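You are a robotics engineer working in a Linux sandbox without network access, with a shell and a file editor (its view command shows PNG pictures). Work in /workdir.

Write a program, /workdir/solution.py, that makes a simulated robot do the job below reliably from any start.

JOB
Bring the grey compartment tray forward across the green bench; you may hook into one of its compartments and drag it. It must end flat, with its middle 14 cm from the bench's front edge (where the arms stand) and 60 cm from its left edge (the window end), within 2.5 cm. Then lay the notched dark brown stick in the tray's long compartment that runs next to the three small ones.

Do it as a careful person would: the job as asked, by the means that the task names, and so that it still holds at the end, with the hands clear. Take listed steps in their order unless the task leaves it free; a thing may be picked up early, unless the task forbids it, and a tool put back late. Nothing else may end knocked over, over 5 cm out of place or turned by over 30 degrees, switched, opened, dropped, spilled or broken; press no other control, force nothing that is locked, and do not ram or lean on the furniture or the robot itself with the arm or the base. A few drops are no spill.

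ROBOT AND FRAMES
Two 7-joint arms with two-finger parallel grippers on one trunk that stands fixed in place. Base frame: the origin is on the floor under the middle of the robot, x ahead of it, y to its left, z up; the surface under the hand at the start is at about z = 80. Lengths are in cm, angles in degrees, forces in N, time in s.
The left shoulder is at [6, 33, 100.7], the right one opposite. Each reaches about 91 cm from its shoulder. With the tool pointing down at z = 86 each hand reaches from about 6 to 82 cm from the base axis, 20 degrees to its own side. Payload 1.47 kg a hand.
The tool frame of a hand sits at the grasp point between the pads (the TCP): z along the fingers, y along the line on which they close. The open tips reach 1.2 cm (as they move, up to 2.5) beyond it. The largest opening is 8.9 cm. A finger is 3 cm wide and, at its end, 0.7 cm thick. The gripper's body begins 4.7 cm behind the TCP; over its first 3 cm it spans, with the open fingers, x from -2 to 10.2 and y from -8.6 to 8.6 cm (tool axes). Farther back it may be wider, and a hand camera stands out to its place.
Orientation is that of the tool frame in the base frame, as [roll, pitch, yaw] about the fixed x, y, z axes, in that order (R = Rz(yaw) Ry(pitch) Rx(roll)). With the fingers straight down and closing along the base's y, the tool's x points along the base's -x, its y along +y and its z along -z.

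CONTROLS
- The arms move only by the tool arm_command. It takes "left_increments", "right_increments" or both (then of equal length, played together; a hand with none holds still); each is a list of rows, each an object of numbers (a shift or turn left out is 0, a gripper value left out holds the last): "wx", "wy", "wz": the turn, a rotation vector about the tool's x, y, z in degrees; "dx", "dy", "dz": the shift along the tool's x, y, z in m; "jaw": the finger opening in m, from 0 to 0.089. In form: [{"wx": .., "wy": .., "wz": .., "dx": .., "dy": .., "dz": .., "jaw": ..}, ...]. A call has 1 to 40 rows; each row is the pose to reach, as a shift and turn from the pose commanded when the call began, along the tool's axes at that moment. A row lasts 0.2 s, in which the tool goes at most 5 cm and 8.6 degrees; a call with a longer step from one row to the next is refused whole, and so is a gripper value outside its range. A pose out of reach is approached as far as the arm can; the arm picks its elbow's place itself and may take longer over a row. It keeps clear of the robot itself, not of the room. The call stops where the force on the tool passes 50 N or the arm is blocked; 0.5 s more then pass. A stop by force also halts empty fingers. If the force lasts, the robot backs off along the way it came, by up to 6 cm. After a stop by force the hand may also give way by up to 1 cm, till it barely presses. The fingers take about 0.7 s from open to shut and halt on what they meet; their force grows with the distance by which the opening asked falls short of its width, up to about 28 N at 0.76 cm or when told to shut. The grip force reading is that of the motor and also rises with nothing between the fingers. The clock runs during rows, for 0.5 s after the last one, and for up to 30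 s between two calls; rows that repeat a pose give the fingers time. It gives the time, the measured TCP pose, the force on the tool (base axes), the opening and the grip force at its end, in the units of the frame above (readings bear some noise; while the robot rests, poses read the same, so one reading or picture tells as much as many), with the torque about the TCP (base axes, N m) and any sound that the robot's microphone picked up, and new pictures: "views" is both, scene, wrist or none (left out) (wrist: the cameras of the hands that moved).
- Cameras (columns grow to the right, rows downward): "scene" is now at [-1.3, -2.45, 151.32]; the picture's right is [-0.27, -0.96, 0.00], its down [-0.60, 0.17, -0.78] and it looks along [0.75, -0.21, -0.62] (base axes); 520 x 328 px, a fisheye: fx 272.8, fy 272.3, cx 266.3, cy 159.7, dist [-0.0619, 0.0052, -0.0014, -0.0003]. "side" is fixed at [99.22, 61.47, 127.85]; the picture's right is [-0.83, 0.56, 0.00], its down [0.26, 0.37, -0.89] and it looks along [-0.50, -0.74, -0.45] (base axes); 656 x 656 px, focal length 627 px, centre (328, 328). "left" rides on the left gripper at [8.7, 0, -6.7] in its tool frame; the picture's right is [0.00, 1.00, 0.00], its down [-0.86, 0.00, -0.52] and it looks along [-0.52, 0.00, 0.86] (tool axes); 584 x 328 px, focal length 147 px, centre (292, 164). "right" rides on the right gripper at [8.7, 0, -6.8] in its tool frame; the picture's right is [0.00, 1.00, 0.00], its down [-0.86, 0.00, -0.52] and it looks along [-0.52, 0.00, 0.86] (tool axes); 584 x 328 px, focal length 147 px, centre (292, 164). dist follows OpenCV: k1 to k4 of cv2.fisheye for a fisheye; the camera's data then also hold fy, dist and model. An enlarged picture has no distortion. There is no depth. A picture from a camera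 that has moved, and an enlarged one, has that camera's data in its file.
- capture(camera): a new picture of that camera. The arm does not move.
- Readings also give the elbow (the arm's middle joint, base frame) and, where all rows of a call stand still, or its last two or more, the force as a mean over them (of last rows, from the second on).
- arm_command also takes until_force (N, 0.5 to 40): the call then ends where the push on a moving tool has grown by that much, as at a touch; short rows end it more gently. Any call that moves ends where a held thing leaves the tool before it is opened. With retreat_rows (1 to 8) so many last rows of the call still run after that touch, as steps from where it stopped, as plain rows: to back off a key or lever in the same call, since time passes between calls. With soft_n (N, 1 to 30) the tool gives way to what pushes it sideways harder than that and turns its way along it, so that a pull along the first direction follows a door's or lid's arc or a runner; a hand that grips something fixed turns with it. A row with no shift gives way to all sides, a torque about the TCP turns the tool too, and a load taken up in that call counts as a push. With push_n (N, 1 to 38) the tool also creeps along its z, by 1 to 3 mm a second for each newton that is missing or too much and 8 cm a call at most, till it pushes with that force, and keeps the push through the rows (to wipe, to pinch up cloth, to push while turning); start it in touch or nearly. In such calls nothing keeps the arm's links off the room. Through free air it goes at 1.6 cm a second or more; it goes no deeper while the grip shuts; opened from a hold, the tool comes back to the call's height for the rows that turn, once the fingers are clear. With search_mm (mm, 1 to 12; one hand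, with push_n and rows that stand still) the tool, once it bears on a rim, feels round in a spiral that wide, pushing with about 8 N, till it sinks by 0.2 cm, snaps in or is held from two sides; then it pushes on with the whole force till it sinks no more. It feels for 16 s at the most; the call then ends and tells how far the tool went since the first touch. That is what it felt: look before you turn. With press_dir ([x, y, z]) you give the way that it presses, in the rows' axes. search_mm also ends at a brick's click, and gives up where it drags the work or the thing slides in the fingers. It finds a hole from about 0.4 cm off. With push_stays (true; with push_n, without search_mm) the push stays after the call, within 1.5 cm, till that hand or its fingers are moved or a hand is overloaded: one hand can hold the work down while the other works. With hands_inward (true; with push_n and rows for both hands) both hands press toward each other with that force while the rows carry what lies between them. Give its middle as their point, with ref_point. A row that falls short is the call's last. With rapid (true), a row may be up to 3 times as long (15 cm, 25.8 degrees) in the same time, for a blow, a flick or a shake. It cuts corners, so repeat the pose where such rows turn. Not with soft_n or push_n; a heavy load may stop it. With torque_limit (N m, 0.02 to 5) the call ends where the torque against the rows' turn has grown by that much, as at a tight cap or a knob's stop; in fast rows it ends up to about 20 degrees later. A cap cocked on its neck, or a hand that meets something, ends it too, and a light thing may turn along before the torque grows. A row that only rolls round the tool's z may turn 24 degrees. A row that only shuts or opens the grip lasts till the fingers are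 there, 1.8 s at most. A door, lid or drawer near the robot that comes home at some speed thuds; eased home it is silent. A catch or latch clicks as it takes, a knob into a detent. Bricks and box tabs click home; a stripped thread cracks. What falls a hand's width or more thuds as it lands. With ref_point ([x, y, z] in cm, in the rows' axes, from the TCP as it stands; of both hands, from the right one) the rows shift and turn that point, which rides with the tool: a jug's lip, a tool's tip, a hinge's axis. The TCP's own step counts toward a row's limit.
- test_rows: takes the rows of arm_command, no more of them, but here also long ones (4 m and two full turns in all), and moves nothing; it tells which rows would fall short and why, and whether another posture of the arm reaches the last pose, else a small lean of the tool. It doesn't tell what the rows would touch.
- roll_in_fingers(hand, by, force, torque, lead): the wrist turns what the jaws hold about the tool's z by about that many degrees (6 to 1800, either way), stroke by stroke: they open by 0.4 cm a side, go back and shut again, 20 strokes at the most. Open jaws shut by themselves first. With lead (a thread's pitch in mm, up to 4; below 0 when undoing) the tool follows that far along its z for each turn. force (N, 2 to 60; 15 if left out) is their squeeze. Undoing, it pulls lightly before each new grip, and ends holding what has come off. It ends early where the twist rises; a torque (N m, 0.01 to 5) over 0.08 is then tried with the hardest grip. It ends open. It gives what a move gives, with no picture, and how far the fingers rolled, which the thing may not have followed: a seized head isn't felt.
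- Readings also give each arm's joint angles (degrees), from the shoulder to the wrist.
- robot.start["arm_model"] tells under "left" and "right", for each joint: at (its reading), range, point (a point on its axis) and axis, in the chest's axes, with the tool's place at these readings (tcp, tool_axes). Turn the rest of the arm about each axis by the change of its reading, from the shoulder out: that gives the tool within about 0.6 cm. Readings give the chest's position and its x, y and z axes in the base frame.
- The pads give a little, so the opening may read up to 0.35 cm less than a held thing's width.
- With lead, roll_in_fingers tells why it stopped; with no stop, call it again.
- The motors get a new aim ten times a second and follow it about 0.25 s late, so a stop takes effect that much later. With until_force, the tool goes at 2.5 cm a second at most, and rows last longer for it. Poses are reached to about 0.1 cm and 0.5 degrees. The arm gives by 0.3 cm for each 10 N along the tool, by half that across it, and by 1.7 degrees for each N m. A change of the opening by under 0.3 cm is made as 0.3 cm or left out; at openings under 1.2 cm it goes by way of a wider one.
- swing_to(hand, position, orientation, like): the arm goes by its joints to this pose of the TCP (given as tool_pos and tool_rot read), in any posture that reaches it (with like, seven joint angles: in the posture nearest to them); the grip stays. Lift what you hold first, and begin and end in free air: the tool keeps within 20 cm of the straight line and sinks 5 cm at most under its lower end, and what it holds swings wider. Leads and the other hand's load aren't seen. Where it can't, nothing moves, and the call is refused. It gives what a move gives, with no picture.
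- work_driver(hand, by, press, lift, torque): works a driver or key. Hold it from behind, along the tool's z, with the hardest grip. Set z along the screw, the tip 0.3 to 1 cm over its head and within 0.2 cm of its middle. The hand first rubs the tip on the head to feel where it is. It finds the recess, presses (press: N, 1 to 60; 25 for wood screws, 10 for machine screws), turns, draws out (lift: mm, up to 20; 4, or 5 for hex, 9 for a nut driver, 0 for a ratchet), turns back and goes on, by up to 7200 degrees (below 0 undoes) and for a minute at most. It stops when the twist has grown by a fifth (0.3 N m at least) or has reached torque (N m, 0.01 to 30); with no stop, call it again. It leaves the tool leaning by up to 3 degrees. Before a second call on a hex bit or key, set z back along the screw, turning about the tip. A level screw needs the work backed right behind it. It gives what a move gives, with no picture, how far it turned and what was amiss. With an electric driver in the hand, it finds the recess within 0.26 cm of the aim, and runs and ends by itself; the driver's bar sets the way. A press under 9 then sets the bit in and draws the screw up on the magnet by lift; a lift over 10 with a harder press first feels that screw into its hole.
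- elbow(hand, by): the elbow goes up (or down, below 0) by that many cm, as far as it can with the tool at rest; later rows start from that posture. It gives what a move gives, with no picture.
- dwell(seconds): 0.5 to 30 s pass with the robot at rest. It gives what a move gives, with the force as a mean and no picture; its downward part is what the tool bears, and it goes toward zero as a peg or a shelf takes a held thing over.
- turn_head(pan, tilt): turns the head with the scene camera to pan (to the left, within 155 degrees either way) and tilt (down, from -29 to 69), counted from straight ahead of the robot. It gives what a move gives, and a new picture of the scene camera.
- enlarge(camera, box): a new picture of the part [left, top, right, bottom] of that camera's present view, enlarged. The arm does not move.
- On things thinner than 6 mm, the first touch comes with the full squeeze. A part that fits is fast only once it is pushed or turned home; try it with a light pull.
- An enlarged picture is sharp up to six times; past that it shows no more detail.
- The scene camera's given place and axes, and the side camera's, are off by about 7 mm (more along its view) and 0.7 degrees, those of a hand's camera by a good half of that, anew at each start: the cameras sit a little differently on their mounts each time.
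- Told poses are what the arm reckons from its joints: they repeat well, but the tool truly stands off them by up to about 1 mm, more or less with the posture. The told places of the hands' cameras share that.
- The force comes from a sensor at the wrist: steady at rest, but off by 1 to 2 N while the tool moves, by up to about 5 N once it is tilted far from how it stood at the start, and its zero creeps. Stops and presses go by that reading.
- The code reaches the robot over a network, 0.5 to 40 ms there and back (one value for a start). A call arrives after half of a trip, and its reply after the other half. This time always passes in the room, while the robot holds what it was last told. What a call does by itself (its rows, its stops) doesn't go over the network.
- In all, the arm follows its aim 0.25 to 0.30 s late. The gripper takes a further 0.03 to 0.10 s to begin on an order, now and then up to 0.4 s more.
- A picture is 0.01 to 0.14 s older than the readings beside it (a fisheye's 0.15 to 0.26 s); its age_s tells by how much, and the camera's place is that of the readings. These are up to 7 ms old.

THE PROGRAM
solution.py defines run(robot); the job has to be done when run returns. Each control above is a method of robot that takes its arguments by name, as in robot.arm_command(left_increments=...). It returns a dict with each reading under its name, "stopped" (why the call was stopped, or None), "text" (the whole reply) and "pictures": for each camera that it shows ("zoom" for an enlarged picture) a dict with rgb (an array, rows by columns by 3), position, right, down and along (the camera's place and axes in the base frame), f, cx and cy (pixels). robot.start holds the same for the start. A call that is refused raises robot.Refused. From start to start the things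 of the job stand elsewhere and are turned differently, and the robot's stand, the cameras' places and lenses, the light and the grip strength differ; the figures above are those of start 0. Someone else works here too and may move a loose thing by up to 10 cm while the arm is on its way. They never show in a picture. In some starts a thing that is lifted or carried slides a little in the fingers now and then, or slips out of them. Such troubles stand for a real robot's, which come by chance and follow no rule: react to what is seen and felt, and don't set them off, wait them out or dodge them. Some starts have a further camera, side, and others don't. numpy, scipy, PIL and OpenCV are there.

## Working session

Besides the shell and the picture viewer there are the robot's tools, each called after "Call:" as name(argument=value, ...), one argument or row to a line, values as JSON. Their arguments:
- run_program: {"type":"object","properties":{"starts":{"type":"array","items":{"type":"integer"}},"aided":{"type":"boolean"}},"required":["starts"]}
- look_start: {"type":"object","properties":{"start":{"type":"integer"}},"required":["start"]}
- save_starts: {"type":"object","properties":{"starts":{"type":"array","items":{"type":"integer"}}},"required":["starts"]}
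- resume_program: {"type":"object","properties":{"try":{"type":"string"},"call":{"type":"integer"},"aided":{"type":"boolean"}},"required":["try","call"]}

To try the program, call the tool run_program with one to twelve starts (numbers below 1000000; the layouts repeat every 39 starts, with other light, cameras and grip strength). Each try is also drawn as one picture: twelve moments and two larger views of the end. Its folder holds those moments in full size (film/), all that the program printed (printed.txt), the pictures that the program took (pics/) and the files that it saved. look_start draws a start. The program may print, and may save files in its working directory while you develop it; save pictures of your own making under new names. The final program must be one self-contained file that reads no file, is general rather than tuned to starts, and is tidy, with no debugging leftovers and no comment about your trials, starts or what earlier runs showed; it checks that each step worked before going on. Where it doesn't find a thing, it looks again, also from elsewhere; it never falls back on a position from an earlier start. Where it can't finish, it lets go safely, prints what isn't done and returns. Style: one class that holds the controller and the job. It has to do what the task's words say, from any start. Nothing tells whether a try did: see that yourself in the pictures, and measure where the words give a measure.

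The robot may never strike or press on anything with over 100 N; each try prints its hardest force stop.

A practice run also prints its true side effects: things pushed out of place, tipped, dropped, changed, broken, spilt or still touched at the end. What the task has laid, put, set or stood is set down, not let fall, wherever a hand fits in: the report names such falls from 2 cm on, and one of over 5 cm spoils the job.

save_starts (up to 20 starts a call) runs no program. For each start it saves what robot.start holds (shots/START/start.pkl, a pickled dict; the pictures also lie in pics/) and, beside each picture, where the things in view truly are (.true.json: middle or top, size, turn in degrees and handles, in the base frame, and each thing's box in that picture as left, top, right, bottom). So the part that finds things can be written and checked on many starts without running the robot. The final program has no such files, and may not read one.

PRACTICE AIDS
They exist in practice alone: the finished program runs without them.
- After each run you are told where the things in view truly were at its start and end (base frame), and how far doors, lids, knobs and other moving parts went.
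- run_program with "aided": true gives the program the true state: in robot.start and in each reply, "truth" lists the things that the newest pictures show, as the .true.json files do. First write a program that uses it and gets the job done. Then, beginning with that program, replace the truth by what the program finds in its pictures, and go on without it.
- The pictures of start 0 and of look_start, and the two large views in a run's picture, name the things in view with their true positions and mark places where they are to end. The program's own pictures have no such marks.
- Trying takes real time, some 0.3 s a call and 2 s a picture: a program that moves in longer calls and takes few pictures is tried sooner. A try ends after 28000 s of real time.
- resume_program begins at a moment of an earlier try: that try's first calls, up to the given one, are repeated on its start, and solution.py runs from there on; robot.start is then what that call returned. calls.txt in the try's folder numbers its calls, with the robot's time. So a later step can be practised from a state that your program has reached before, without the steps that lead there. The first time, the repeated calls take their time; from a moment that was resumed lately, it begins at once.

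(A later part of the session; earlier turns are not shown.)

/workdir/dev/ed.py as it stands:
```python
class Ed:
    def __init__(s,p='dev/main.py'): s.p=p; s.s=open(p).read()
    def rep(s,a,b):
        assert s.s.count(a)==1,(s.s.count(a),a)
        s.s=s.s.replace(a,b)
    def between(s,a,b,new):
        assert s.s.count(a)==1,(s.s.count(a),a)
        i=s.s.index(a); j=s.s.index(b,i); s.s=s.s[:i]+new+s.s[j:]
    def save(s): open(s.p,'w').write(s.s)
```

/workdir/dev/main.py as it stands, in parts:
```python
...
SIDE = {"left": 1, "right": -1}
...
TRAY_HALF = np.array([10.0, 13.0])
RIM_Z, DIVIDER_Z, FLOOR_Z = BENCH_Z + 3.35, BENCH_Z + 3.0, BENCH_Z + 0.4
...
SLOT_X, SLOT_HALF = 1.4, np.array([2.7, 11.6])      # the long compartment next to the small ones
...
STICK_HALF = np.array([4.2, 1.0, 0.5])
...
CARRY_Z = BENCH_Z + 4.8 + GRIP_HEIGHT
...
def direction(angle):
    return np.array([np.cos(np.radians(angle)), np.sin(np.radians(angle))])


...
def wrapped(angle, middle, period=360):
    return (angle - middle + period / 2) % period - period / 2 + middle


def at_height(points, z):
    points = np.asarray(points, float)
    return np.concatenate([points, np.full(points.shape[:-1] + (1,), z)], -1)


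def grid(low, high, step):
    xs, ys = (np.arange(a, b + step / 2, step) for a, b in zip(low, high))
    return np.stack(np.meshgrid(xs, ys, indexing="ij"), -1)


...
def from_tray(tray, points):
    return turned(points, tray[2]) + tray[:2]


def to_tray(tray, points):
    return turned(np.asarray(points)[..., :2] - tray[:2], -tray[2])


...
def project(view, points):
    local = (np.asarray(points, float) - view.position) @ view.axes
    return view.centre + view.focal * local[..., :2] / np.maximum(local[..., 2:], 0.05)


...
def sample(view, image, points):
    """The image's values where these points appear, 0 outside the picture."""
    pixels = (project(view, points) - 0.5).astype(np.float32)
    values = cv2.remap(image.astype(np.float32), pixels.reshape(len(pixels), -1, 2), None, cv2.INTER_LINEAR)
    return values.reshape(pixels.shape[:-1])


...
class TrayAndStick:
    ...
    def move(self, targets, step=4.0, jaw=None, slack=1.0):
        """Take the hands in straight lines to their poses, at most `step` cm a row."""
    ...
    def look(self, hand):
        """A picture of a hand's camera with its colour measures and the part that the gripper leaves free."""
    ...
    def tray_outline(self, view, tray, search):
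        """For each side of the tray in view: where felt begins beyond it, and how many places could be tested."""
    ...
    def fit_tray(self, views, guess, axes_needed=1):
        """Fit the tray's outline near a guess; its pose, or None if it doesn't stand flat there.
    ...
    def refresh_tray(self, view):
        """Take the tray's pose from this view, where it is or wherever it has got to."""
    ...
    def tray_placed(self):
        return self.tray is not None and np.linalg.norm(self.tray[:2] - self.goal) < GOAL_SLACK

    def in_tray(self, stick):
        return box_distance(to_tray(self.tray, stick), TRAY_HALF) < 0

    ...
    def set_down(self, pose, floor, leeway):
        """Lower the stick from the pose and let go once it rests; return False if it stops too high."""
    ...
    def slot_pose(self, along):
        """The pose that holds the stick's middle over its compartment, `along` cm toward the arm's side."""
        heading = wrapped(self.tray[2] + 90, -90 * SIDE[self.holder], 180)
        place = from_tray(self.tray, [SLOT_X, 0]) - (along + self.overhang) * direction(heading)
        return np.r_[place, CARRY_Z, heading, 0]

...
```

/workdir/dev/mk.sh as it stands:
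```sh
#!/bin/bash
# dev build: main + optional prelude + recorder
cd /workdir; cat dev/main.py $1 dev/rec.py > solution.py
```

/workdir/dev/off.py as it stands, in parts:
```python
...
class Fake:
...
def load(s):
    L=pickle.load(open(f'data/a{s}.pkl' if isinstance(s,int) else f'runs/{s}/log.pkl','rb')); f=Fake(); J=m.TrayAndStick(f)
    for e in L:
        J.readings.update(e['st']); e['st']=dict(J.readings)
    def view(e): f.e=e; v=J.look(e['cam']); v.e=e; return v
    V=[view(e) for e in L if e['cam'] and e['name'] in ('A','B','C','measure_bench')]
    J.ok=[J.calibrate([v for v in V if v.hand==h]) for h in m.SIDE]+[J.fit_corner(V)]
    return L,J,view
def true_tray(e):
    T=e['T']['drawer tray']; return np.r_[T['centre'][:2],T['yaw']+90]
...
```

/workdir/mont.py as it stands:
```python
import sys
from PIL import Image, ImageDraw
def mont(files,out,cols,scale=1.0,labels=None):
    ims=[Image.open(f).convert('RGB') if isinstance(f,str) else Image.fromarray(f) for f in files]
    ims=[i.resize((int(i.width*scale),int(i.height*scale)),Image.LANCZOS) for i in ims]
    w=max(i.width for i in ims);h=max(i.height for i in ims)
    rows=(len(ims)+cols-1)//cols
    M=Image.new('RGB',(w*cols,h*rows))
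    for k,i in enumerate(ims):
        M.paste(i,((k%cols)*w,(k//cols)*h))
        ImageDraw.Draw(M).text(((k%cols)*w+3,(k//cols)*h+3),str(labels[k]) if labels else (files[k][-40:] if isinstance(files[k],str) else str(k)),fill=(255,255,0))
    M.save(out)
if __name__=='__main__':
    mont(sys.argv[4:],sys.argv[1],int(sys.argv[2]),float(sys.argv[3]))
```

View /workdir/runs/008_start3/film.png

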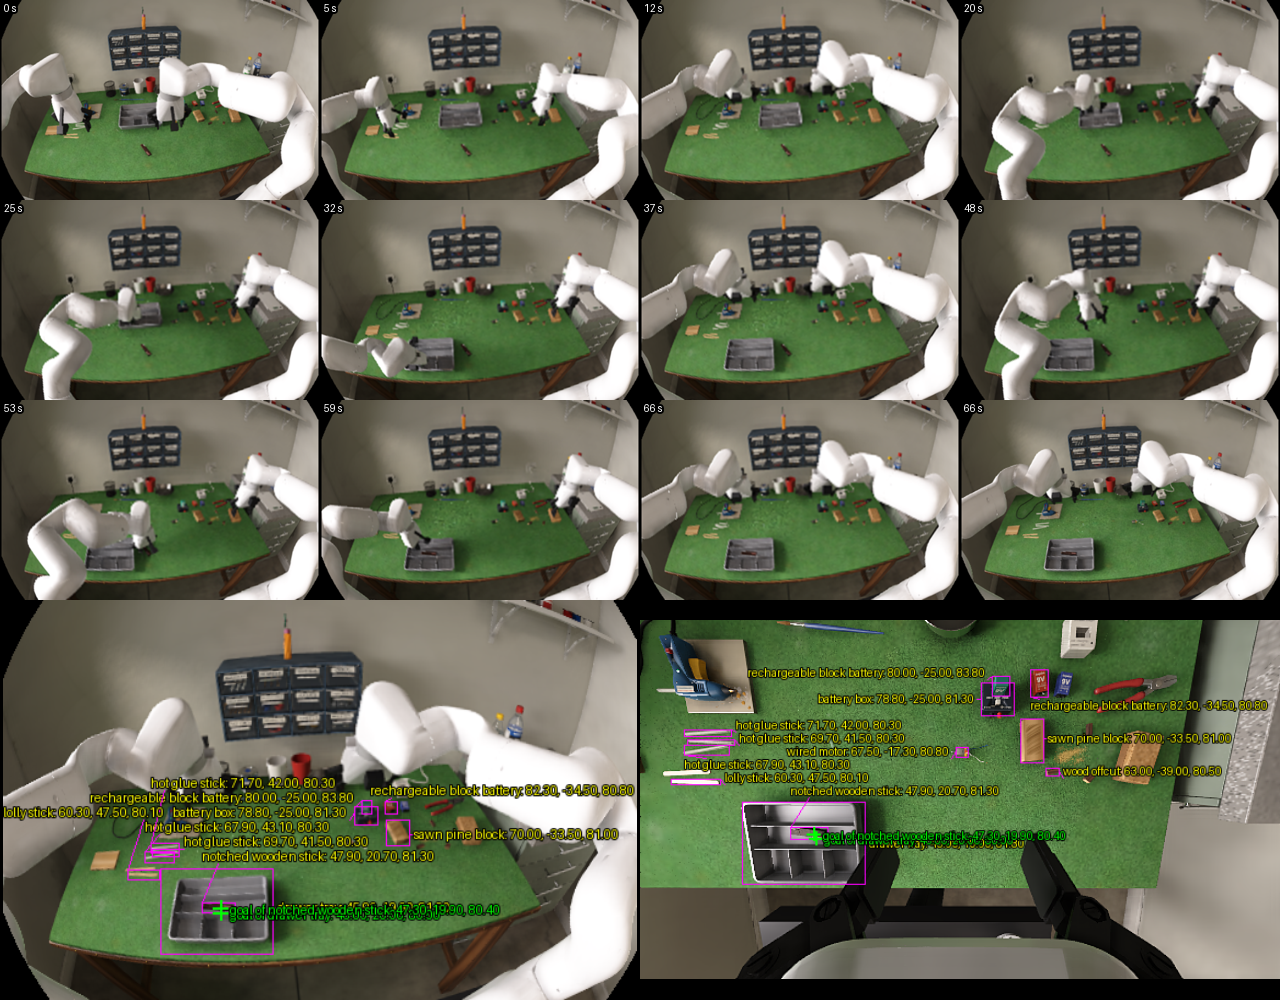

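```bash
cd /workdir; python3 - <<'EOF'
import sys; sys.path.insert(0,'dev')
from ed import Ed
e=Ed()
e.rep("SURVEY_POSES = ([56, 17, 110, 0, 24], [62, 26, 108, 0, 32], [46, 14, 108, 0, 15], [54, 34, 108, -40, 25])",
      "SURVEY_POSES = ([56, 17, 110, 0, 24], [46, 14, 108, 0, 15], [62, 26, 108, 0, 32], [54, 34, 108, -40, 25])")
e.between("    def slot_pose","    def let_go",'''    def slot_pose(self, along):
        """The pose that holds the stick's middle over its compartment's axis, at the tray's y = `along`."""
        heading = wrapped(self.tray[2] + 90, -90 * SIDE[self.holder], 180)
        place = from_tray(self.tray, [SLOT_X, along]) - self.overhang * direction(heading)
        return np.r_[place, CARRY_Z, heading, 0]

    def lay_in_tray(self):
        """Carry the stick in over its compartment's nearer end, check the fit from above and lay it down."""
        hand = self.holder
        end = np.copysign(1, to_tray(self.tray, self.pose(hand))[1])
        if not self.in_tray(self.pose(hand)):
            self.move({hand: self.slot_pose(end * (TRAY_HALF[1] + STICK_HALF[0] + 1.0))}, step=3.0, slack=4.0)
            self.refresh_tray(self.look(hand))
        for _ in range(4):
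            if not self.tray_placed():
                raise RuntimeError("the tray has left its place")
            self.move({hand: self.slot_pose(3.0 * end)}, step=3.0)
            expected = self.tray
            self.refresh_tray(self.look(hand))
            if np.linalg.norm(self.tray[:2] - expected[:2]) < 0.6:
                pose = self.slot_pose(3.0 * end)
                self.move({hand: pose - [0, 0, 0.6, 0, 0]})
                if self.set_down(pose, FLOOR_Z, 0.85):
                    return
                self.refresh_tray(self.look(hand))
        raise RuntimeError("the stick did not go down into its compartment")

''')
e.save()
EOF
cat > dev/ana.py <<'EOF'
"""summary of recorded runs: python3 dev/ana.py 009"""
import sys,glob,pickle,re; sys.path[:0]=['dev','.']
import numpy as np, main as m
from trace import pose
np.set_printoptions(suppress=True,linewidth=220,precision=2)
TR,ST='drawer tray','notched wooden stick'
for pre in sys.argv[1:]:
  for d in sorted(glob.glob(f'runs/{pre}*'),key=lambda d:int(re.findall(r'\d+',d)[-1])):
    try: L=pickle.load(open(d+'/log.pkl','rb'))
    except Exception as x: print(d,'no log'); continue
    out=[]; last={}; held=False; te=[]; se=[]
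    for i,e in enumerate(L[:-1]):
        st=e['st']; N=L[i+1]['J']
        if 'move<drag_tray' in e['name']: last.pop(TR,None)
        if e['J']['holder']: last.pop(ST,None)
        for n in(TR,ST):
            if n in e['fresh']:
                c=np.array(e['T'][n]['centre'])
                if n in last and np.linalg.norm(c-last[n][0])>.6: out.append(f"{n[-5:]} moved {(c-last[n][0])[:2]} in {last[n][1]}..{i}({e['name'][:20]})")
                last[n]=(c,i)
        if e['cam'] and N['tray'] is not None and TR in e['fresh'] and (e['J']['tray'] is None or (N['tray']!=e['J']['tray']).any()):
            te.append((np.abs(N['tray'][:2]-e['T'][TR]['centre'][:2]).max(),i))
        if e['cam'] and N['stick'] is not None and ST in e['fresh'] and (e['J']['stick'] is None or (N['stick']!=e['J']['stick']).any()):
            se.append((np.linalg.norm(N['stick'][:2]-e['T'][ST]['centre'][:2]),i))
        if not e['cam']:
            h=[h for h in m.SIDE if h+'_increments' in e['kw']]
            if 'feel_to<set_down' in e['name']: out.append(f"lay{h[0][0]}@{pose(st,h[0])[2]:.2f}")
            elif st.get('stopped'): out.append(f"STOP{i}({e['name'][:22]}) {st['stopped'][-28:]}")
            if 'out of reach' in st.get('text',''): out.append(f"OOR{i}")
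    T=L[-1]['T']; s=''
    if TR in T and ST in T:
        g=np.array(T['green bench front strip']['top'][:2])+[.5,15]; t=np.r_[T[TR]['centre'][:2],T[TR]['yaw']+90]
        s=f"miss {np.linalg.norm(t[:2]-g):.1f} stick {m.to_tray(t,np.array(T[ST]['centre']))} z{T[ST]['centre'][2]} terr {max(te,default=(0,0))[0]:.2f}@{max(te,default=(0,0))[1]} serr {max(se,default=(0,0))[0]:.2f}@{max(se,default=(0,0))[1]}"
    print(d[5:],len(L),'surveys',sum(e['name']=='survey' for e in L)//2,s,'|','; '.join(out))
EOF
python3 dev/ana.py 008; dev/mk.sh
```

```text
008_start0 57 surveys 3 miss 0.0 stick [ 1.25 -3.12] z81.3 terr 0.20@48 serr 0.46@55 |  tray moved [-7.1  0. ] in 14..15(move<take_divider<dr); layr@83.10
008_start1 54 surveys 3 miss 0.3 stick [ 1.44 -3.23] z81.3 terr 0.13@25 serr 0.38@52 |  tray moved [-4.5  4.7] in 14..15(move<take_divider<dr); STOP16(feel_to<take_divider<d) as far along as the tool got; layr@83.16
008_start2 47 surveys 3 miss 0.1 stick [ 1.6 -3.1] z81.3 terr 0.24@27 serr 0.58@45 | layr@83.11
008_start3 56 surveys 7 miss 0.1 stick [2.  0.8] z81.3 terr 0.31@33 serr 0.28@39 | STOP49(move<lay_in_tray) pose is now the measured one
```

Call:
run_program(
  starts=[4,5,6,7,8,9,10,11],
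  aided=true,
)

```text
start 4: the program ran to its end; ended at 87 s after 67 calls; force stops 0; side effects: none; picture: runs/009_start4/film.png
truly, at the start (base frame, cm): drawer tray middle [80.4, 4.7, 81.7], turned -90.0 degrees; green bench front strip top [50.5, -5.0, 80.0], turned -90.0 degrees; notched wooden stick middle [56.3, -19.9, 80.9], turned -124.0 degrees; tray top [81.8, 4.7, 80.4], turned -90.0 degrees; wired motor middle [72.5, -27.3, 80.8], turned 90.0 degrees
truly, at the end (base frame, cm): drawer tray middle [51.5, 10.1, 81.8], turned -89.0 degrees; green bench front strip top [50.5, -5.0, 80.0], turned -90.0 degrees; notched wooden stick middle [53.0, 7.1, 81.3], turned -180.0 degrees; tray top [52.8, 10.2, 80.4], turned -89.0 degrees; wired motor middle [72.5, -27.3, 80.8], turned 90.0 degrees; lolly stick middle [65.3, 37.5, 80.1], turned -92.0 degrees; hot glue stick middle [72.9, 33.1, 80.3], turned -171.0 degrees; hot glue stick middle [74.7, 31.5, 80.3], turned 177.0 degrees; lolly stick middle [67.5, 39.0, 80.1], turned -87.0 degrees; hot glue stick middle [76.7, 32.0, 80.3], turned 4.0 degrees; black push-in terminal middle [80.7, -34.1, 80.9], turned to 0.0 degrees (shut 0.0, open 90.0); battery box switch middle [82.5, -35.0, 83.0], slid to -0.0 (shut 0.0, open 0.8); red push-in terminal middle [80.7, -35.9, 80.9], turned to 0.0 degrees (shut 0.0, open 90.0); rechargeable block battery middle [85.0, -35.0, 83.8], turned -90.0 degrees; hot glue stick middle [85.0, 33.1, 82.0], turned 0.0 degrees; sawn pine block middle [75.0, -43.5, 81.0], turned 5.0 degrees
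truly, parts that move: black push-in terminal turns from 0 (shut) to 90 (open) degrees: 0 at the start, 0 to 0 on the way, 0 at the end; red push-in terminal turns from 0 (shut) to 90 (open) degrees: 0 at the start, 0 to 0 on the way, 0 at the end; battery box switch slides from 0 (shut) to 8 (open) mm: -0 at the start, -0 to -0 on the way, -0 at the end; glue gun trigger slides from 0 (shut) to 12 (open) mm: -0 at the start, -0 to -0 on the way, -0 at the end; glue gun switch slides from 0 (shut) to 8 (open) mm: 8 at the start, 8 to 8 on the way, 8 at the end
Looking again: the stick slipped out of the fingers.
Done: the tray stands 0.4 cm from its place and the stick lies in it.
clock 86.6 calls 68 cpu 4.0

start 5: the program ran to its end; ended at 477 s after 472 calls; force stops 0; side effects: none; picture: runs/009_start5/film.png
truly, at the start (base frame, cm): drawer tray middle [75.3, 5.4, 81.7], turned -90.0 degrees; green bench front strip top [50.5, 5.0, 80.0], turned -90.0 degrees; notched wooden stick middle [53.1, -5.1, 80.9], turned -110.0 degrees; tray top [76.7, 5.4, 80.4], turned -90.0 degrees; lolly stick middle [65.3, 47.5, 80.1], turned -92.0 degrees
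truly, at the end (base frame, cm): drawer tray middle [71.5, 11.8, 81.8], turned -73.0 degrees; green bench front strip top [50.5, 5.0, 80.0], turned -90.0 degrees; notched wooden stick middle [53.1, -5.1, 80.9], turned -110.0 degrees; tray top [72.8, 12.2, 80.4], turned -73.0 degrees; hot glue stick middle [74.6, 41.5, 80.3], turned 177.0 degrees; wood offcut middle [66.5, -48.0, 80.5], turned -35.0 degrees; hot glue stick middle [72.9, 43.1, 80.3], turned -171.0 degrees; hot glue stick middle [76.7, 42.0, 80.3], turned 4.0 degrees; wood offcut middle [68.0, -39.0, 80.5], turned -75.0 degrees; wired motor middle [72.5, -17.3, 80.8], turned 90.0 degrees; drip tile middle [88.5, 37.5, 80.3], turned -90.0 degrees; lolly stick middle [65.3, 47.5, 80.1], turned -92.0 degrees; art brush middle [98.5, 11.0, 80.5], turned 86.0 degrees; hot glue gun middle [89.2, 37.7, 82.0], turned 0.0 degrees; sanding block middle [71.0, -58.0, 81.5], turned -10.0 degrees; white motor lead middle [71.4, -20.2, 80.9]
truly, parts that move: black push-in terminal turns from 0 (shut) to 90 (open) degrees: 0 at the start, 0 to 0 on the way, 0 at the end; battery box switch slides from 0 (shut) to 8 (open) mm: -0 at the start, -0 to -0 on the way, -0 at the end; red push-in terminal turns from 0 (shut) to 90 (open) degrees: 0 at the start, 0 to 0 on the way, 0 at the end; glue gun trigger slides from 0 (shut) to 12 (open) mm: -0 at the start, -0 to -0 on the way, -0 at the end
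Looking again: the tray did not follow the hand.
Looking again: the fingers did not get into the tray.
Looking again: the fingers did not get into the tray.
Looking again: the fingers did not get into the tray.
Looking again: the fingers did not get into the tray.
Looking again: the fingers did not get into the tray.
Looking again: the fingers did not get into the tray.
Looking again: the fingers did not get into the tray.
Looking again: the fingers did not get into the tray.
Looking again: the fingers did not get into the tray.
Looking again: the fingers did not get into the tray.
Looking again: the fingers did not get into the tray.
Not done: the tray was not seen at its place.
Not done: the stick was not seen lying in the long compartment.
clock 476.7 calls 473 cpu 15.8

start 6: the program ran to its end; ended at 60 s after 52 calls; force stops 0; side effects: notched wooden stick was let fall 3 cm into its place; picture: runs/009_start6/film.png
truly, at the start (base frame, cm): drawer tray middle [69.4, 3.7, 81.7], turned -90.0 degrees; green bench front strip top [50.5, -5.0, 80.0], turned -90.0 degrees; notched wooden stick middle [62.6, -15.5, 80.9], turned 106.0 degrees; tray top [70.8, 3.7, 80.4], turned -90.0 degrees
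truly, at the end (base frame, cm): drawer tray middle [51.1, 9.7, 81.8], turned -90.0 degrees; green bench front strip top [50.5, -5.0, 80.0], turned -90.0 degrees; notched wooden stick middle [52.3, 6.7, 81.3], turned 175.0 degrees; tray top [52.5, 9.7, 80.4], turned -90.0 degrees; wired motor middle [72.5, -27.3, 80.8], turned 90.0 degrees; lolly stick middle [65.3, 37.5, 80.1], turned -92.0 degrees; hot glue stick middle [72.9, 33.1, 80.3], turned -171.0 degrees; hot glue stick middle [74.7, 31.5, 80.3], turned 177.0 degrees; lolly stick middle [67.5, 39.0, 80.1], turned -87.0 degrees; hot glue stick middle [76.7, 32.0, 80.3], turned 4.0 degrees; black push-in terminal middle [80.7, -34.1, 80.9], turned to 0.0 degrees (shut 0.0, open 90.0); battery box switch middle [82.5, -35.0, 83.0], slid to -0.0 (shut 0.0, open 0.8); red push-in terminal middle [80.7, -35.9, 80.9], turned to 0.0 degrees (shut 0.0, open 90.0); rechargeable block battery middle [85.0, -35.0, 83.8], turned -90.0 degrees; hot glue stick middle [85.0, 33.1, 82.0], turned 0.0 degrees; sawn pine block middle [75.0, -43.5, 81.0], turned 5.0 degrees
truly, parts that move: red push-in terminal turns from 0 (shut) to 90 (open) degrees: 0 at the start, 0 to 0 on the way, 0 at the end; black push-in terminal turns from 0 (shut) to 90 (open) degrees: 0 at the start, 0 to 0 on the way, 0 at the end; battery box switch slides from 0 (shut) to 8 (open) mm: -0 at the start, -0 to -0 on the way, -0 at the end; glue gun trigger slides from 0 (shut) to 12 (open) mm: -0 at the start, -0 to -0 on the way, -0 at the end; wired motor shaft turns from 0 (shut) to 360 (open) degrees: 0 at the start, 0 to 0 on the way, 0 at the end
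Looking again: the stick slipped out of the fingers.
Done: the tray stands 0.0 cm from its place and the stick lies in it.
clock 60.0 calls 53 cpu 3.3

start 7: the program ran to its end; ended at 59 s after 46 calls; force stops 0; side effects: none; picture: runs/009_start7/film.png
truly, at the start (base frame, cm): drawer tray middle [73.0, 1.9, 81.7], turned -90.0 degrees; green bench front strip top [50.5, 0.0, 80.0], turned -90.0 degrees; notched wooden stick middle [46.7, -9.6, 80.9], turned -105.0 degrees; tray top [74.4, 1.9, 80.4], turned -90.0 degrees
truly, at the end (base frame, cm): drawer tray middle [51.0, 15.3, 81.8], turned -89.0 degrees; green bench front strip top [50.5, 0.0, 80.0], turned -90.0 degrees; notched wooden stick middle [52.5, 12.1, 81.3], turned 1.0 degrees; tray top [52.3, 15.3, 80.4], turned -89.0 degrees; wired motor middle [72.5, -22.3, 80.8], turned 90.0 degrees; hot glue stick middle [74.7, 36.5, 80.3], turned 177.0 degrees; black push-in terminal middle [80.7, -29.1, 80.9], turned to 0.0 degrees (shut 0.0, open 90.0); hot glue stick middle [72.9, 38.1, 80.3], turned -171.0 degrees; battery box switch middle [82.5, -30.0, 83.0], slid to -0.0 (shut 0.0, open 0.8); lolly stick middle [65.3, 42.5, 80.1], turned -92.0 degrees; red push-in terminal middle [80.7, -30.9, 80.9], turned to 0.0 degrees (shut 0.0, open 90.0); sawn pine block middle [75.0, -38.5, 81.0], turned 5.0 degrees; rechargeable block battery middle [85.0, -30.0, 83.8], turned -90.0 degrees; hot glue stick middle [76.7, 37.0, 80.3], turned 4.0 degrees; wood offcut middle [68.0, -44.0, 80.5], turned -75.0 degrees; lolly stick middle [67.5, 44.0, 80.1], turned -87.0 degrees
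truly, parts that move: black push-in terminal turns from 0 (shut) to 90 (open) degrees: 0 at the start, 0 to 0 on the way, 0 at the end; battery box switch slides from 0 (shut) to 8 (open) mm: -0 at the start, -0 to -0 on the way, -0 at the end; red push-in terminal turns from 0 (shut) to 90 (open) degrees: 0 at the start, 0 to 0 on the way, 0 at the end; glue gun trigger slides from 0 (shut) to 12 (open) mm: -0 at the start, -0 to -0 on the way, -0 at the end
Done: the tray stands 0.2 cm from its place and the stick lies in it.
clock 59.2 calls 47 cpu 3.3

start 8: the program ran to its end; ended at 98 s after 72 calls; force stops 0; side effects: none; picture: runs/009_start8/film.png
truly, at the start (base frame, cm): drawer tray middle [74.2, 8.2, 81.7], turned -90.0 degrees; green bench front strip top [45.5, 0.0, 80.0], turned -90.0 degrees; notched wooden stick middle [52.9, -15.8, 80.9], turned 68.0 degrees; tray top [75.6, 8.2, 80.4], turned -90.0 degrees; white motor lead middle [66.4, -25.3, 80.9]; wired motor middle [67.5, -22.3, 80.8], turned 90.0 degrees; blue motor lead middle [68.3, -25.6, 80.9]; lolly stick middle [60.3, 42.5, 80.1], turned -92.0 degrees; hot glue stick middle [67.9, 38.1, 80.3], turned -171.0 degrees; hot glue stick middle [69.7, 36.5, 80.3], turned 177.0 degrees; lolly stick middle [62.5, 44.0, 80.1], turned -87.0 degrees; wood offcut middle [63.0, -44.0, 80.5], turned -75.0 degrees; black push-in terminal middle [75.7, -29.1, 80.9], turned to 0.0 degrees (shut 0.0, open 90.0); sawn pine block middle [70.0, -38.5, 81.0], turned 5.0 degrees; battery box switch middle [77.5, -30.0, 83.0], slid to -0.0 (shut 0.0, open 0.8); red push-in terminal middle [75.7, -30.9, 80.9], turned to 0.0 degrees (shut 0.0, open 90.0)
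truly, at the end (base frame, cm): drawer tray middle [46.1, 14.8, 81.8], turned -90.0 degrees; green bench front strip top [45.5, 0.0, 80.0], turned -90.0 degrees; notched wooden stick middle [47.3, 11.6, 81.3], turned -1.0 degrees; tray top [47.5, 14.8, 80.4], turned -90.0 degrees; wired motor middle [67.5, -22.3, 80.8], turned 90.0 degrees; white motor lead middle [66.4, -25.3, 80.9]; blue motor lead middle [68.3, -25.6, 80.9]; battery box switch middle [77.5, -30.0, 83.0], slid to -0.0 (shut 0.0, open 0.8); black push-in terminal middle [75.7, -29.1, 80.9], turned to 0.0 degrees (shut 0.0, open 90.0); rechargeable block battery middle [80.0, -30.0, 83.8], turned -90.0 degrees; red push-in terminal middle [75.7, -30.9, 80.9], turned to 0.0 degrees (shut 0.0, open 90.0); hot glue stick middle [69.7, 36.5, 80.3], turned 177.0 degrees; hot glue stick middle [67.9, 38.1, 80.3], turned -171.0 degrees; sawn pine block middle [70.0, -38.5, 81.0], turned 5.0 degrees; battery box middle [78.8, -30.0, 81.3], turned -90.0 degrees; hot glue stick middle [71.7, 37.0, 80.3], turned 4.0 degrees
truly, parts that move: black push-in terminal turns from 0 (shut) to 90 (open) degrees: 0 at the start, 0 to 0 on the way, 0 at the end; battery box switch slides from 0 (shut) to 8 (open) mm: -0 at the start, -0 to -0 on the way, -0 at the end; red push-in terminal turns from 0 (shut) to 90 (open) degrees: 0 at the start, 0 to 0 on the way, 0 at the end; glue gun trigger slides from 0 (shut) to 12 (open) mm: -0 at the start, -0 to -0 on the way, -0 at the end; glue gun switch slides from 0 (shut) to 8 (open) mm: 8 at the start, 8 to 8 on the way, 8 at the end
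Looking again: the stick slipped out of the fingers.
Looking again: the stick slipped out of the fingers.
Done: the tray stands 0.0 cm from its place and the stick lies in it.
clock 98.4 calls 73 cpu 4.4

start 9: the program ran to its end; ended at 67 s after 57 calls; force stops 0; side effects: none; picture: runs/009_start9/film.png
truly, at the start (base frame, cm): drawer tray middle [61.6, -1.2, 81.7], turned -90.0 degrees; green bench front strip top [40.5, 0.0, 80.0], turned -90.0 degrees; notched wooden stick middle [44.8, -9.8, 80.9], turned -60.0 degrees; tray top [63.0, -1.2, 80.4], turned -90.0 degrees; white motor lead middle [61.4, -25.3, 80.9]; wired motor middle [62.5, -22.3, 80.8], turned 90.0 degrees; white motor lead end middle [60.2, -27.9, 80.1], turned 26.0 degrees; blue motor lead middle [63.3, -25.6, 80.9]; lolly stick middle [55.3, 42.5, 80.1], turned -92.0 degrees; hot glue stick middle [62.9, 38.1, 80.3], turned -171.0 degrees; hot glue stick middle [64.7, 36.5, 80.3], turned 177.0 degrees; lolly stick middle [57.5, 44.0, 80.1], turned -87.0 degrees; wood offcut middle [58.0, -44.0, 80.5], turned -75.0 degrees; sawn pine block middle [65.0, -38.5, 81.0], turned 5.0 degrees; hot glue stick middle [66.7, 37.0, 80.3], turned 4.0 degrees; battery box switch middle [72.5, -30.0, 83.0], slid to -0.0 (shut 0.0, open 0.8)
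truly, at the end (base frame, cm): drawer tray middle [40.9, 14.7, 81.8], turned -89.0 degrees; green bench front strip top [40.5, 0.0, 80.0], turned -90.0 degrees; notched wooden stick middle [42.4, 11.5, 81.3], turned 0.0 degrees; tray top [42.3, 14.7, 80.4], turned -89.0 degrees; wired motor middle [62.5, -22.3, 80.8], turned 90.0 degrees; white motor lead middle [61.4, -25.3, 80.9]; blue motor lead middle [63.3, -25.6, 80.9]; white motor lead end middle [60.2, -27.9, 80.1], turned 26.0 degrees; battery box switch middle [72.5, -30.0, 83.0], slid to -0.0 (shut 0.0, open 0.8); rechargeable block battery middle [75.0, -30.0, 83.8], turned -90.0 degrees; battery box middle [73.8, -30.0, 81.3], turned -90.0 degrees; hot glue stick middle [64.7, 36.5, 80.3], turned 177.0 degrees; sawn pine block middle [65.0, -38.5, 81.0], turned 5.0 degrees; hot glue stick middle [62.9, 38.1, 80.3], turned -171.0 degrees; hot glue stick middle [66.7, 37.0, 80.3], turned 4.0 degrees; lolly stick middle [55.3, 42.5, 80.1], turned -92.0 degrees
truly, parts that move: battery box switch slides from 0 (shut) to 8 (open) mm: -0 at the start, -0 to -0 on the way, -0 at the end; black push-in terminal turns from 0 (shut) to 90 (open) degrees: 0 at the start, 0 to 0 on the way, 0 at the end; glue gun trigger slides from 0 (shut) to 12 (open) mm: -0 at the start, -0 to -0 on the way, -0 at the end; wired motor shaft turns from 0 (shut) to 360 (open) degrees: 0 at the start, 0 to 0 on the way, 0 at the end
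Done: the tray stands 0.3 cm from its place and the stick lies in it.
clock 67.2 calls 58 cpu 3.6

start 10: the program ran to its end; ended at 69 s after 56 calls; force stops 0; side effects: none; picture: runs/009_start10/film.png
truly, at the start (base frame, cm): drawer tray middle [70.3, -4.1, 81.7], turned -90.0 degrees; green bench front strip top [45.5, -5.0, 80.0], turned -90.0 degrees; notched wooden stick middle [52.5, -16.3, 80.9], turned 127.0 degrees; tray top [71.7, -4.1, 80.4], turned -90.0 degrees; lolly stick middle [60.3, 37.5, 80.1], turned -92.0 degrees; wired motor middle [67.5, -27.3, 80.8], turned 90.0 degrees; lolly stick middle [62.5, 39.0, 80.1], turned -87.0 degrees; hot glue stick middle [67.9, 33.1, 80.3], turned -171.0 degrees; hot glue stick middle [69.7, 31.5, 80.3], turned 177.0 degrees; hot glue stick middle [71.7, 32.0, 80.3], turned 4.0 degrees; wood offcut middle [63.0, -49.0, 80.5], turned -75.0 degrees; black push-in terminal middle [75.7, -34.1, 80.9], turned to 0.0 degrees (shut 0.0, open 90.0); sawn pine block middle [70.0, -43.5, 81.0], turned 5.0 degrees; battery box switch middle [77.5, -35.0, 83.0], slid to -0.0 (shut 0.0, open 0.8)
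truly, at the end (base frame, cm): drawer tray middle [46.2, 10.0, 81.8], turned -89.0 degrees; green bench front strip top [45.5, -5.0, 80.0], turned -90.0 degrees; notched wooden stick middle [47.8, 7.0, 81.3], turned -178.0 degrees; tray top [47.6, 10.0, 80.4], turned -89.0 degrees; wired motor middle [67.5, -27.3, 80.8], turned 90.0 degrees; hot glue stick middle [69.7, 31.5, 80.3], turned 177.0 degrees; hot glue stick middle [67.9, 33.1, 80.3], turned -171.0 degrees; lolly stick middle [60.3, 37.5, 80.1], turned -92.0 degrees; hot glue stick middle [71.7, 32.0, 80.3], turned 4.0 degrees; lolly stick middle [62.5, 39.0, 80.1], turned -87.0 degrees; battery box switch middle [77.5, -35.0, 83.0], slid to -0.0 (shut 0.0, open 0.8); black push-in terminal middle [75.7, -34.1, 80.9], turned to 0.0 degrees (shut 0.0, open 90.0); rechargeable block battery middle [80.0, -35.0, 83.8], turned -90.0 degrees; red push-in terminal middle [75.7, -35.9, 80.9], turned to 0.0 degrees (shut 0.0, open 90.0); hot glue stick middle [80.0, 33.1, 82.0], turned 0.0 degrees; battery box middle [78.8, -35.0, 81.3], turned -90.0 degrees
truly, parts that move: black push-in terminal turns from 0 (shut) to 90 (open) degrees: 0 at the start, 0 to 0 on the way, 0 at the end; battery box switch slides from 0 (shut) to 8 (open) mm: -0 at the start, -0 to -0 on the way, -0 at the end; red push-in terminal turns from 0 (shut) to 90 (open) degrees: 0 at the start, 0 to 0 on the way, 0 at the end; glue gun trigger slides from 0 (shut) to 12 (open) mm: -0 at the start, -0 to -0 on the way, -0 at the end; wired motor shaft turns from 0 (shut) to 360 (open) degrees: 0 at the start, 0 to 0 on the way, 0 at the end
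Done: the tray stands 0.5 cm from its place and the stick lies in it.
clock 68.7 calls 57 cpu 3.6

start 11: the program ran to its end; ended at 60 s after 46 calls; force stops 0; side effects: none; picture: runs/009_start11/film.png
truly, at the start (base frame, cm): drawer tray middle [72.9, -1.2, 81.7], turned -90.0 degrees; green bench front strip top [40.5, -5.0, 80.0], turned -90.0 degrees; notched wooden stick middle [46.0, -26.3, 80.9], turned 30.0 degrees; tray top [74.3, -1.2, 80.4], turned -90.0 degrees; wired motor middle [62.5, -27.3, 80.8], turned 90.0 degrees; lolly stick middle [55.3, 37.5, 80.1], turned -92.0 degrees; wood offcut middle [58.0, -49.0, 80.5], turned -75.0 degrees; lolly stick middle [57.5, 39.0, 80.1], turned -87.0 degrees; hot glue stick middle [62.9, 33.1, 80.3], turned -171.0 degrees; sawn pine block middle [65.0, -43.5, 81.0], turned 5.0 degrees; hot glue stick middle [64.7, 31.5, 80.3], turned 177.0 degrees
truly, at the end (base frame, cm): drawer tray middle [40.5, 10.0, 81.8], turned -90.0 degrees; green bench front strip top [40.5, -5.0, 80.0], turned -90.0 degrees; notched wooden stick middle [41.9, 6.8, 81.3], turned 0.0 degrees; tray top [41.9, 10.0, 80.4], turned -90.0 degrees; wired motor middle [62.5, -27.3, 80.8], turned 90.0 degrees; hot glue stick middle [64.7, 31.5, 80.3], turned 177.0 degrees; hot glue stick middle [62.9, 33.1, 80.3], turned -171.0 degrees; hot glue stick middle [66.7, 32.0, 80.3], turned 4.0 degrees; lolly stick middle [55.3, 37.5, 80.1], turned -92.0 degrees; battery box switch middle [72.5, -35.0, 83.0], slid to -0.0 (shut 0.0, open 0.8); rechargeable block battery middle [75.0, -35.0, 83.8], turned -90.0 degrees; lolly stick middle [57.5, 39.0, 80.1], turned -87.0 degrees; hot glue stick middle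 [75.0, 33.1, 82.0], turned 0.0 degrees; hot glue gun middle [79.2, 27.7, 82.0], turned 0.0 degrees; glue gun trigger middle [78.7, 28.7, 82.0], slid to -0.0 (shut 0.0, open 1.2); battery box middle [73.8, -35.0, 81.3], turned -90.0 degrees
truly, parts that move: battery box switch slides from 0 (shut) to 8 (open) mm: -0 at the start, -0 to -0 on the way, -0 at the end; red push-in terminal turns from 0 (shut) to 90 (open) degrees: 0 at the start, 0 to 0 on the way, 0 at the end; black push-in terminal turns from 0 (shut) to 90 (open) degrees: 0 at the start, 0 to 0 on the way, 0 at the end; glue gun trigger slides from 0 (shut) to 12 (open) mm: -0 at the start, -0 to -0 on the way, -0 at the end; glue gun switch slides from 0 (shut) to 8 (open) mm: 8 at the start, 8 to 8 on the way, 8 at the end
Done: the tray stands 0.2 cm from its place and the stick lies in it.
clock 60.3 calls 47 cpu 3.3
```

```bash
cd /workdir; python3 dev/ana.py 009 | cut -c1-420; python3 dev/trace.py 009_start5 9 48 | cut -c1-200
```

```text
009_start4 68 surveys 4 miss 0.5 stick [ 1.45 -3.03] z81.3 terr 0.40@57 serr 0.30@39 | STOP34(move<lift_stick<pick_s) pose is now the measured one; stick moved [-4.5  6.2] in 41..42(move<pick_stick); layr@83.19
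009_start5 473 surveys 12 miss 22.1 stick [-22.54 -10.78] z80.9 terr 0.18@27 serr 0.30@394 | 
009_start6 53 surveys 3 miss 0.3 stick [ 1.2 -3. ] z81.3 terr 0.27@45 serr 0.47@51 | stick moved [ 6.6 -0.2] in 29..30(move<pick_stick); STOP46(move<lay_in_tray) pose is now the measured one
009_start7 47 surveys 3 miss 0.3 stick [ 1.44 -3.23] z81.3 terr 0.24@38 serr 0.38@11 | layr@83.12
009_start8 73 surveys 5 miss 0.2 stick [ 1.2 -3.2] z81.3 terr 0.25@64 serr 0.40@53 | STOP35(move<lay_in_tray) pose is now the measured one; STOP48(move<lay_in_tray) pose is now the measured one; layr@83.13
009_start9 58 surveys 3 miss 0.3 stick [ 1.44 -3.23] z81.3 terr 0.16@14 serr 0.15@29 | stick moved [-3.8  6.7] in 29..30(move<pick_stick); stick moved [-0.5  0.9] in 30..31(feel_to<pick_stick); layr@83.07
009_start10 57 surveys 3 miss 0.2 stick [ 1.55 -3.03] z81.3 terr 0.26@30 serr 0.47@55 |  tray moved [-1.7  8.6] in 14..15(move<take_divider<dr); layr@83.12
009_start11 47 surveys 3 miss 0.5 stick [ 1.4 -3.2] z81.3 terr 0.22@27 serr 0.19@45 | layr@83.13
9 12 mv move<survey l[ 56.2  17.1 109.9   0.4  23.5] g8.9 r[ 56.  -16.8 110.   -0.   24. ] g8.9
10 0 PIC survey left
11 0 PIC survey right tray=[75.4  5.5  0.5] true[75.3  5.4 81.7],0,0 stick=[ 53.2  -5.2  80.5 -21.4   0. ] true[53.1 -5.1 80.9],-20,0
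12 15 mv move<approach<take_divider<drag_tray l[70.   9.5 91.   0.4 20.4] g8.9 r[ 46.  -45.1 104.    0.1   0. ] g8.9
13 17 mv set_jaw<take_divider<drag_tray l[70.   9.5 91.   0.4 20.4] g3.5
14 0 PIC take_divider<drag_tray left tray=[75.3  5.4  0.6] true[75.3  5.4 81.7],0,0
15 18 mv move<take_divider<drag_tray l[69.8  9.5 87.6  0.4 19.8] g3.5
16 20 mv feel_to<take_divider<drag_tray l[69.7  9.4 83.8  0.9 20. ] g3.5
17 21 mv set_jaw<take_divider<drag_tray l[69.7  9.4 83.8  0.6 20. ] g0.4
18 0 PIC take_divider<drag_tray left
19 22 mv set_jaw<take_divider<drag_tray l[69.7  9.4 83.8  0.7 20. ] g1.9
20 24 mv move<rise<take_divider<drag_tray l[69.7  9.5 90.9  0.7 20.2] g1.9
21 0 PIC take_divider<drag_tray left tray=[75.3  5.4  1.1] true[75.3  5.4 81.8],0,0
22 25 mv set_jaw<take_divider<drag_tray l[69.7  9.5 90.9  0.7 20.2] g3.5
23 0 PIC take_divider<drag_tray left tray=[75.3  5.4  1.1] true[75.3  5.4 81.8],0,0
24 26 mv move<take_divider<drag_tray l[69.8  9.4 87.5  1.2 20. ] g3.5
25 28 mv feel_to<take_divider<drag_tray l[69.8  9.5 83.9  1.2 20. ] g3.5
26 30 mv set_jaw<take_divider<drag_tray l[69.8  9.5 83.9  0.9 20. ] g0.4
27 0 PIC take_divider<drag_tray left tray=[75.5  5.4  1.4] true[75.3  5.5 81.8],1,0
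28 32 mv move<drag_tray l[65.3 13.4 84.   1.  19.9] g0.4
29 0 PIC drag_tray left
30 33 mv set_jaw<let_go l[65.4 13.4 84.   1.  19.9] g2.0
31 34 mv move<rise<let_go l[65.3 13.4 91.5  1.  19.9] g2.0
32 37 mv move<survey l[ 56.   16.9 110.    0.1  23.9] g8.9 r[ 56.1 -16.9 110.    0.1  24. ] g8.9
33 0 PIC survey left
34 0 PIC survey right tray=[70.9  9.5  1.5] true[70.9  9.5 81.8],1,0 stick=[ 53.3  -5.3  80.5 -21.6   0. ] true[53.1 -5.1 80.9],-20,0
35 40 mv move<approach<take_divider<drag_tray l[65.4 13.5 90.9  1.2 20. ] g8.9 r[ 45.9 -45.1 104.    0.    0.1] g8.9
36 42 mv set_jaw<take_divider<drag_tray l[65.4 13.5 90.9  1.2 20. ] g3.5
37 0 PIC take_divider<drag_tray left tray=[70.9  9.5  1.8] true[70.9  9.5 81.8],1,0
38 43 mv move<take_divider<drag_tray l[65.3 13.5 87.5  1.7 20. ] g3.5
39 45 mv feel_to<take_divider<drag_tray l[65.3 13.5 83.9  2.2 20. ] g3.5
40 46 mv set_jaw<take_divider<drag_tray l[65.3 13.4 83.9  2.  20. ] g0.4
41 0 PIC take_divider<drag_tray left
42 47 mv set_jaw<take_divider<drag_tray l[65.3 13.4 83.9  2.  20. ] g1.9
43 49 mv move<rise<take_divider<drag_tray l[65.4 13.5 91.   2.  20. ] g1.9
44 0 PIC take_divider<drag_tray left tray=[71.   9.6  2.6] true[71.   9.6 81.8],2,0
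45 50 mv set_jaw<take_divider<drag_tray l[65.4 13.5 91.   2.  20. ] g3.5
46 0 PIC take_divider<drag_tray left tray=[71.   9.6  2.6] true[71.   9.6 81.8],2,0
47 51 mv move<take_divider<drag_tray l[65.2 13.4 87.5  2.5 20.1] g3.5
48 53 mv feel_to<take_divider<drag_tray l[65.3 13.6 83.9  2.6 20.1] g3.5
```

```bash
cd /workdir; cat > dev/t1.py <<'EOF'
import sys; sys.path[:0]=['dev','.']
from off import *
from mont import mont
import cv2
run=sys.argv[1]; L,J,view=load(run); ims=[]
for i in map(int,sys.argv[2:]):
    e=L[i]; v=view(e); im=e['pic']['rgb'].copy(); im[~v.seen]//=2; im[~v.seen,2]+=60
    im=cv2.resize(im,None,fx=1.3,fy=1.3,interpolation=cv2.INTER_CUBIC)
    t=true_tray(e)
    for sd in J.tray_outline(v,t,0.6):
        print(i,sd.normal,sd.tested,len(sd.points),np.median(m.to_tray(t,sd.points)@sd.normal-sd.offset) if len(sd.points) else None)
        for p in m.project(v,sd.points): cv2.circle(im,tuple((p*1.3).astype(int)),2,(255,0,0),-1)
    inner=m.at_height(m.from_tray(t,m.grid(1-m.TRAY_HALF,m.TRAY_HALF-1,1.)),m.RIM_Z)
    print('felt inside',m.sample(v,v.felt,inner).mean(),J.fit_tray([v],t))
    ims+=[im,cv2.resize(np.dstack([np.clip(v.greenness*150+50,0,255).astype(np.uint8)]*3)*np.where(v.felt[...,None],[0,1,0],1).astype(np.uint8),None,fx=1.3,fy=1.3)]
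mont(ims,'pics/a.png',2)
EOF
python3 dev/t1.py 009_start5 18 29
```

```text
18 [-1. -0.] 10 10 0.20000000000000284
18 [0. 1.] 26 26 0.40000000000000036
18 [-0. -1.] 20 9 0.5600000000000005
felt inside 0.0 None
29 [-1. -0.] 11 10 0.3200000000000003
29 [0. 1.] 26 26 0.4400000000000013
29 [-0. -1.] 22 0 None
felt inside 0.0 None
```

View /workdir/pics/a.png

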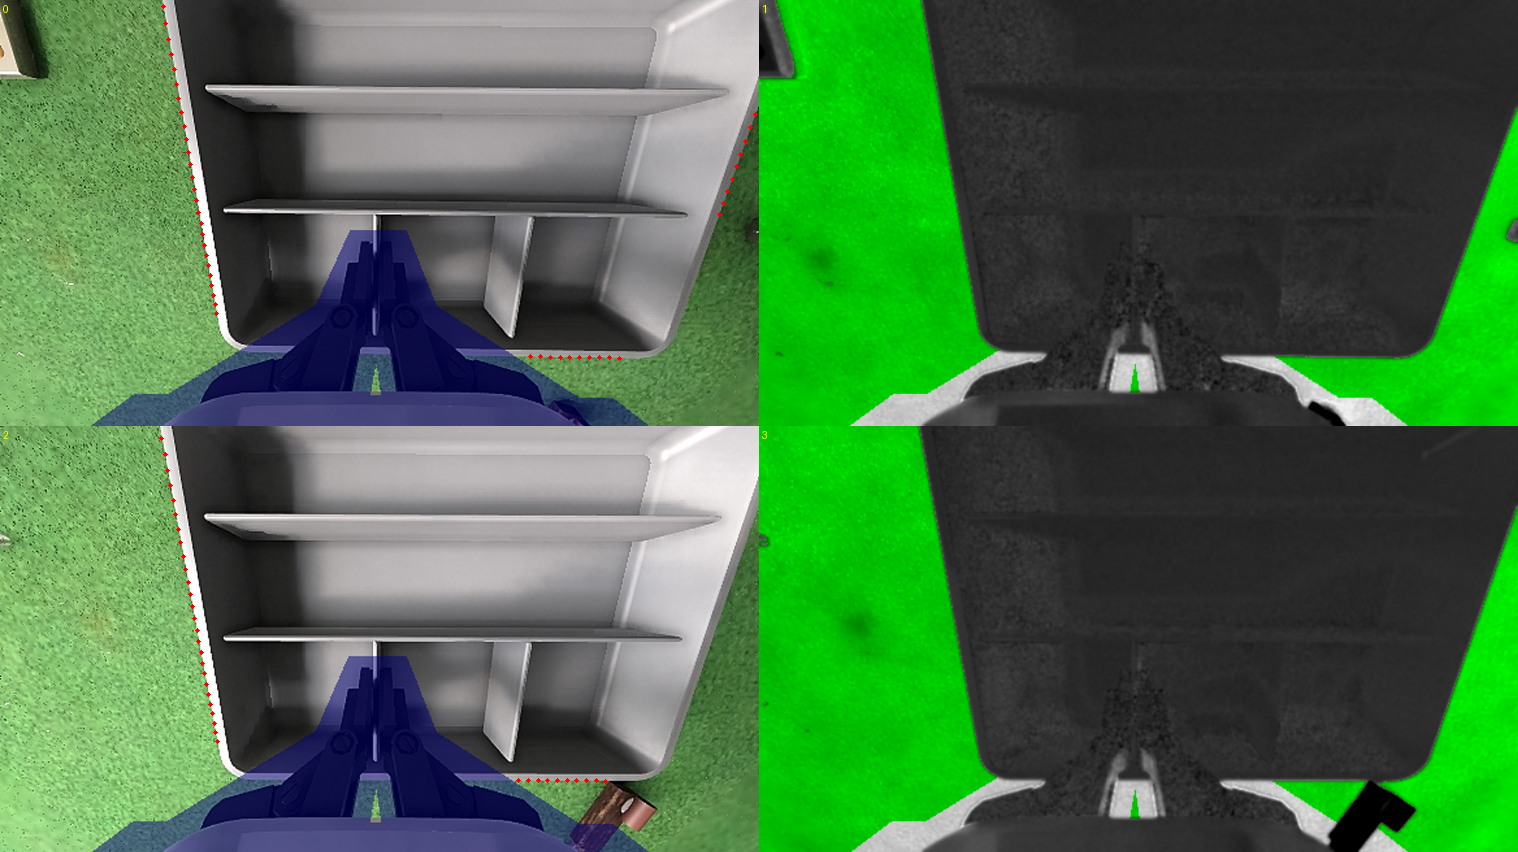

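```bash
cd /workdir; cat > dev/t2.py <<'EOF'
import sys,glob; sys.path[:0]=['dev','.']
from off import *
for run in sorted(glob.glob('runs/00[89]*')):
    L,J,view=load(run[5:]); out=[]
    for i,e in enumerate(L[:60]):
        if e['cam'] and e['name'] in('take_divider<drag_tray','lay_in_tray','survey') and 'drawer tray' in e['fresh']:
            v=view(e); t=true_tray(e); f=J.fit_tray([v],t); t=t if f is None else f
            S={tuple(s.normal):s for s in J.tray_outline(v,t,1.) if len(s.points)>5 and s.weight==1}
            for a,b in(((0,1),(0,-1)),((1,0),(-1,0))):
                if a in S and b in S:
                    w=sum(np.median(m.to_tray(t,S[k].points)@S[k].normal-S[k].offset) for k in(a,b)); h=v.position[2]-m.RIM_Z
                    k=f"{e['cam'][0]}{'xy'[a[1]]}h{h:.0f}"
                    if not any(o.startswith(k) for o in out): out.append(f"{k}:{w:.2f}")
    print(run[5:],' '.join(out),'mount z',[round(J.mount[h][2],2) for h in m.SIDE])
EOF
python3 dev/t2.py
```

```text
008_start0 lyh36:0.48 lxh36:0.32 rxh36:0.40 lyh17:0.16 lxh17:0.12 lyh10:0.16 mount z [np.float64(-0.06), np.float64(-0.01)]
008_start1 lyh37:0.48 lxh37:0.32 ryh36:0.56 rxh36:0.24 lyh17:0.40 lxh17:0.32 lyh20:0.48 lxh20:0.32 lyh11:0.56 mount z [np.float64(-0.56), np.float64(0.14)]
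008_start2 lyh37:0.58 lxh37:0.36 rxh37:0.16 lyh17:0.24 lxh17:0.16 lyh10:0.24 mount z [np.float64(-0.19), np.float64(-0.03)]
008_start3 lyh36:0.40 lxh36:0.16 ryh37:0.64 rxh37:0.28 lxh35:0.08 rxh35:0.28 lyh33:0.32 ryh34:0.48 lyh17:0.16 lxh17:0.12 lyh10:0.24 rxh36:0.32 lxh33:0.08 rxh34:0.32 mount z [np.float64(0.23), np.float64(-0.11)]
009_start10 lyh36:0.40 lxh36:0.24 ryh35:0.40 rxh35:0.32 ryh16:0.48 rxh16:0.36 lyh17:0.32 lxh17:0.20 lyh10:0.32 mount z [np.float64(0.01), np.float64(1.2)]
009_start11 lyh36:0.48 lxh36:0.28 ryh36:0.40 rxh36:0.24 ryh16:0.32 rxh16:0.24 ryh9:0.56 mount z [np.float64(0.42), np.float64(0.7)]
009_start4 lyh36:0.40 lxh36:0.40 ryh36:0.52 rxh36:0.48 lyh16:0.12 lxh16:0.08 lyh9:0.00 rxh11:0.32 mount z [np.float64(0.34), np.float64(0.13)]
009_start5 lyh36:0.40 lxh36:0.24 ryh37:0.24 rxh37:0.08 lyh17:0.56 lxh17:0.36 lyh10:1.00 mount z [np.float64(0.08), np.float64(-0.27)]
009_start6 lyh37:0.24 lxh37:0.08 ryh36:0.24 rxh36:0.08 lyh17:0.08 lxh17:0.08 lyh10:0.16 mount z [np.float64(-0.18), np.float64(0.38)]
009_start7 lyh36:0.56 lxh36:0.16 ryh36:0.40 rxh36:0.16 lyh17:0.48 lxh17:0.24 lyh10:0.72 mount z [np.float64(-0.06), np.float64(0.59)]
009_start8 lyh37:0.40 lxh37:0.16 rxh36:0.00 lyh17:0.08 lxh17:0.00 lyh10:-0.04 rxh37:0.08 mount z [np.float64(-0.52), np.float64(-0.14)]
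009_start9 lyh36:0.24 lxh36:0.16 ryh36:0.34 rxh36:0.28 lyh17:-0.08 lxh17:-0.06 lyh10:-0.16 rxh11:0.08 mount z [np.float64(0.09), np.float64(0.28)]
```

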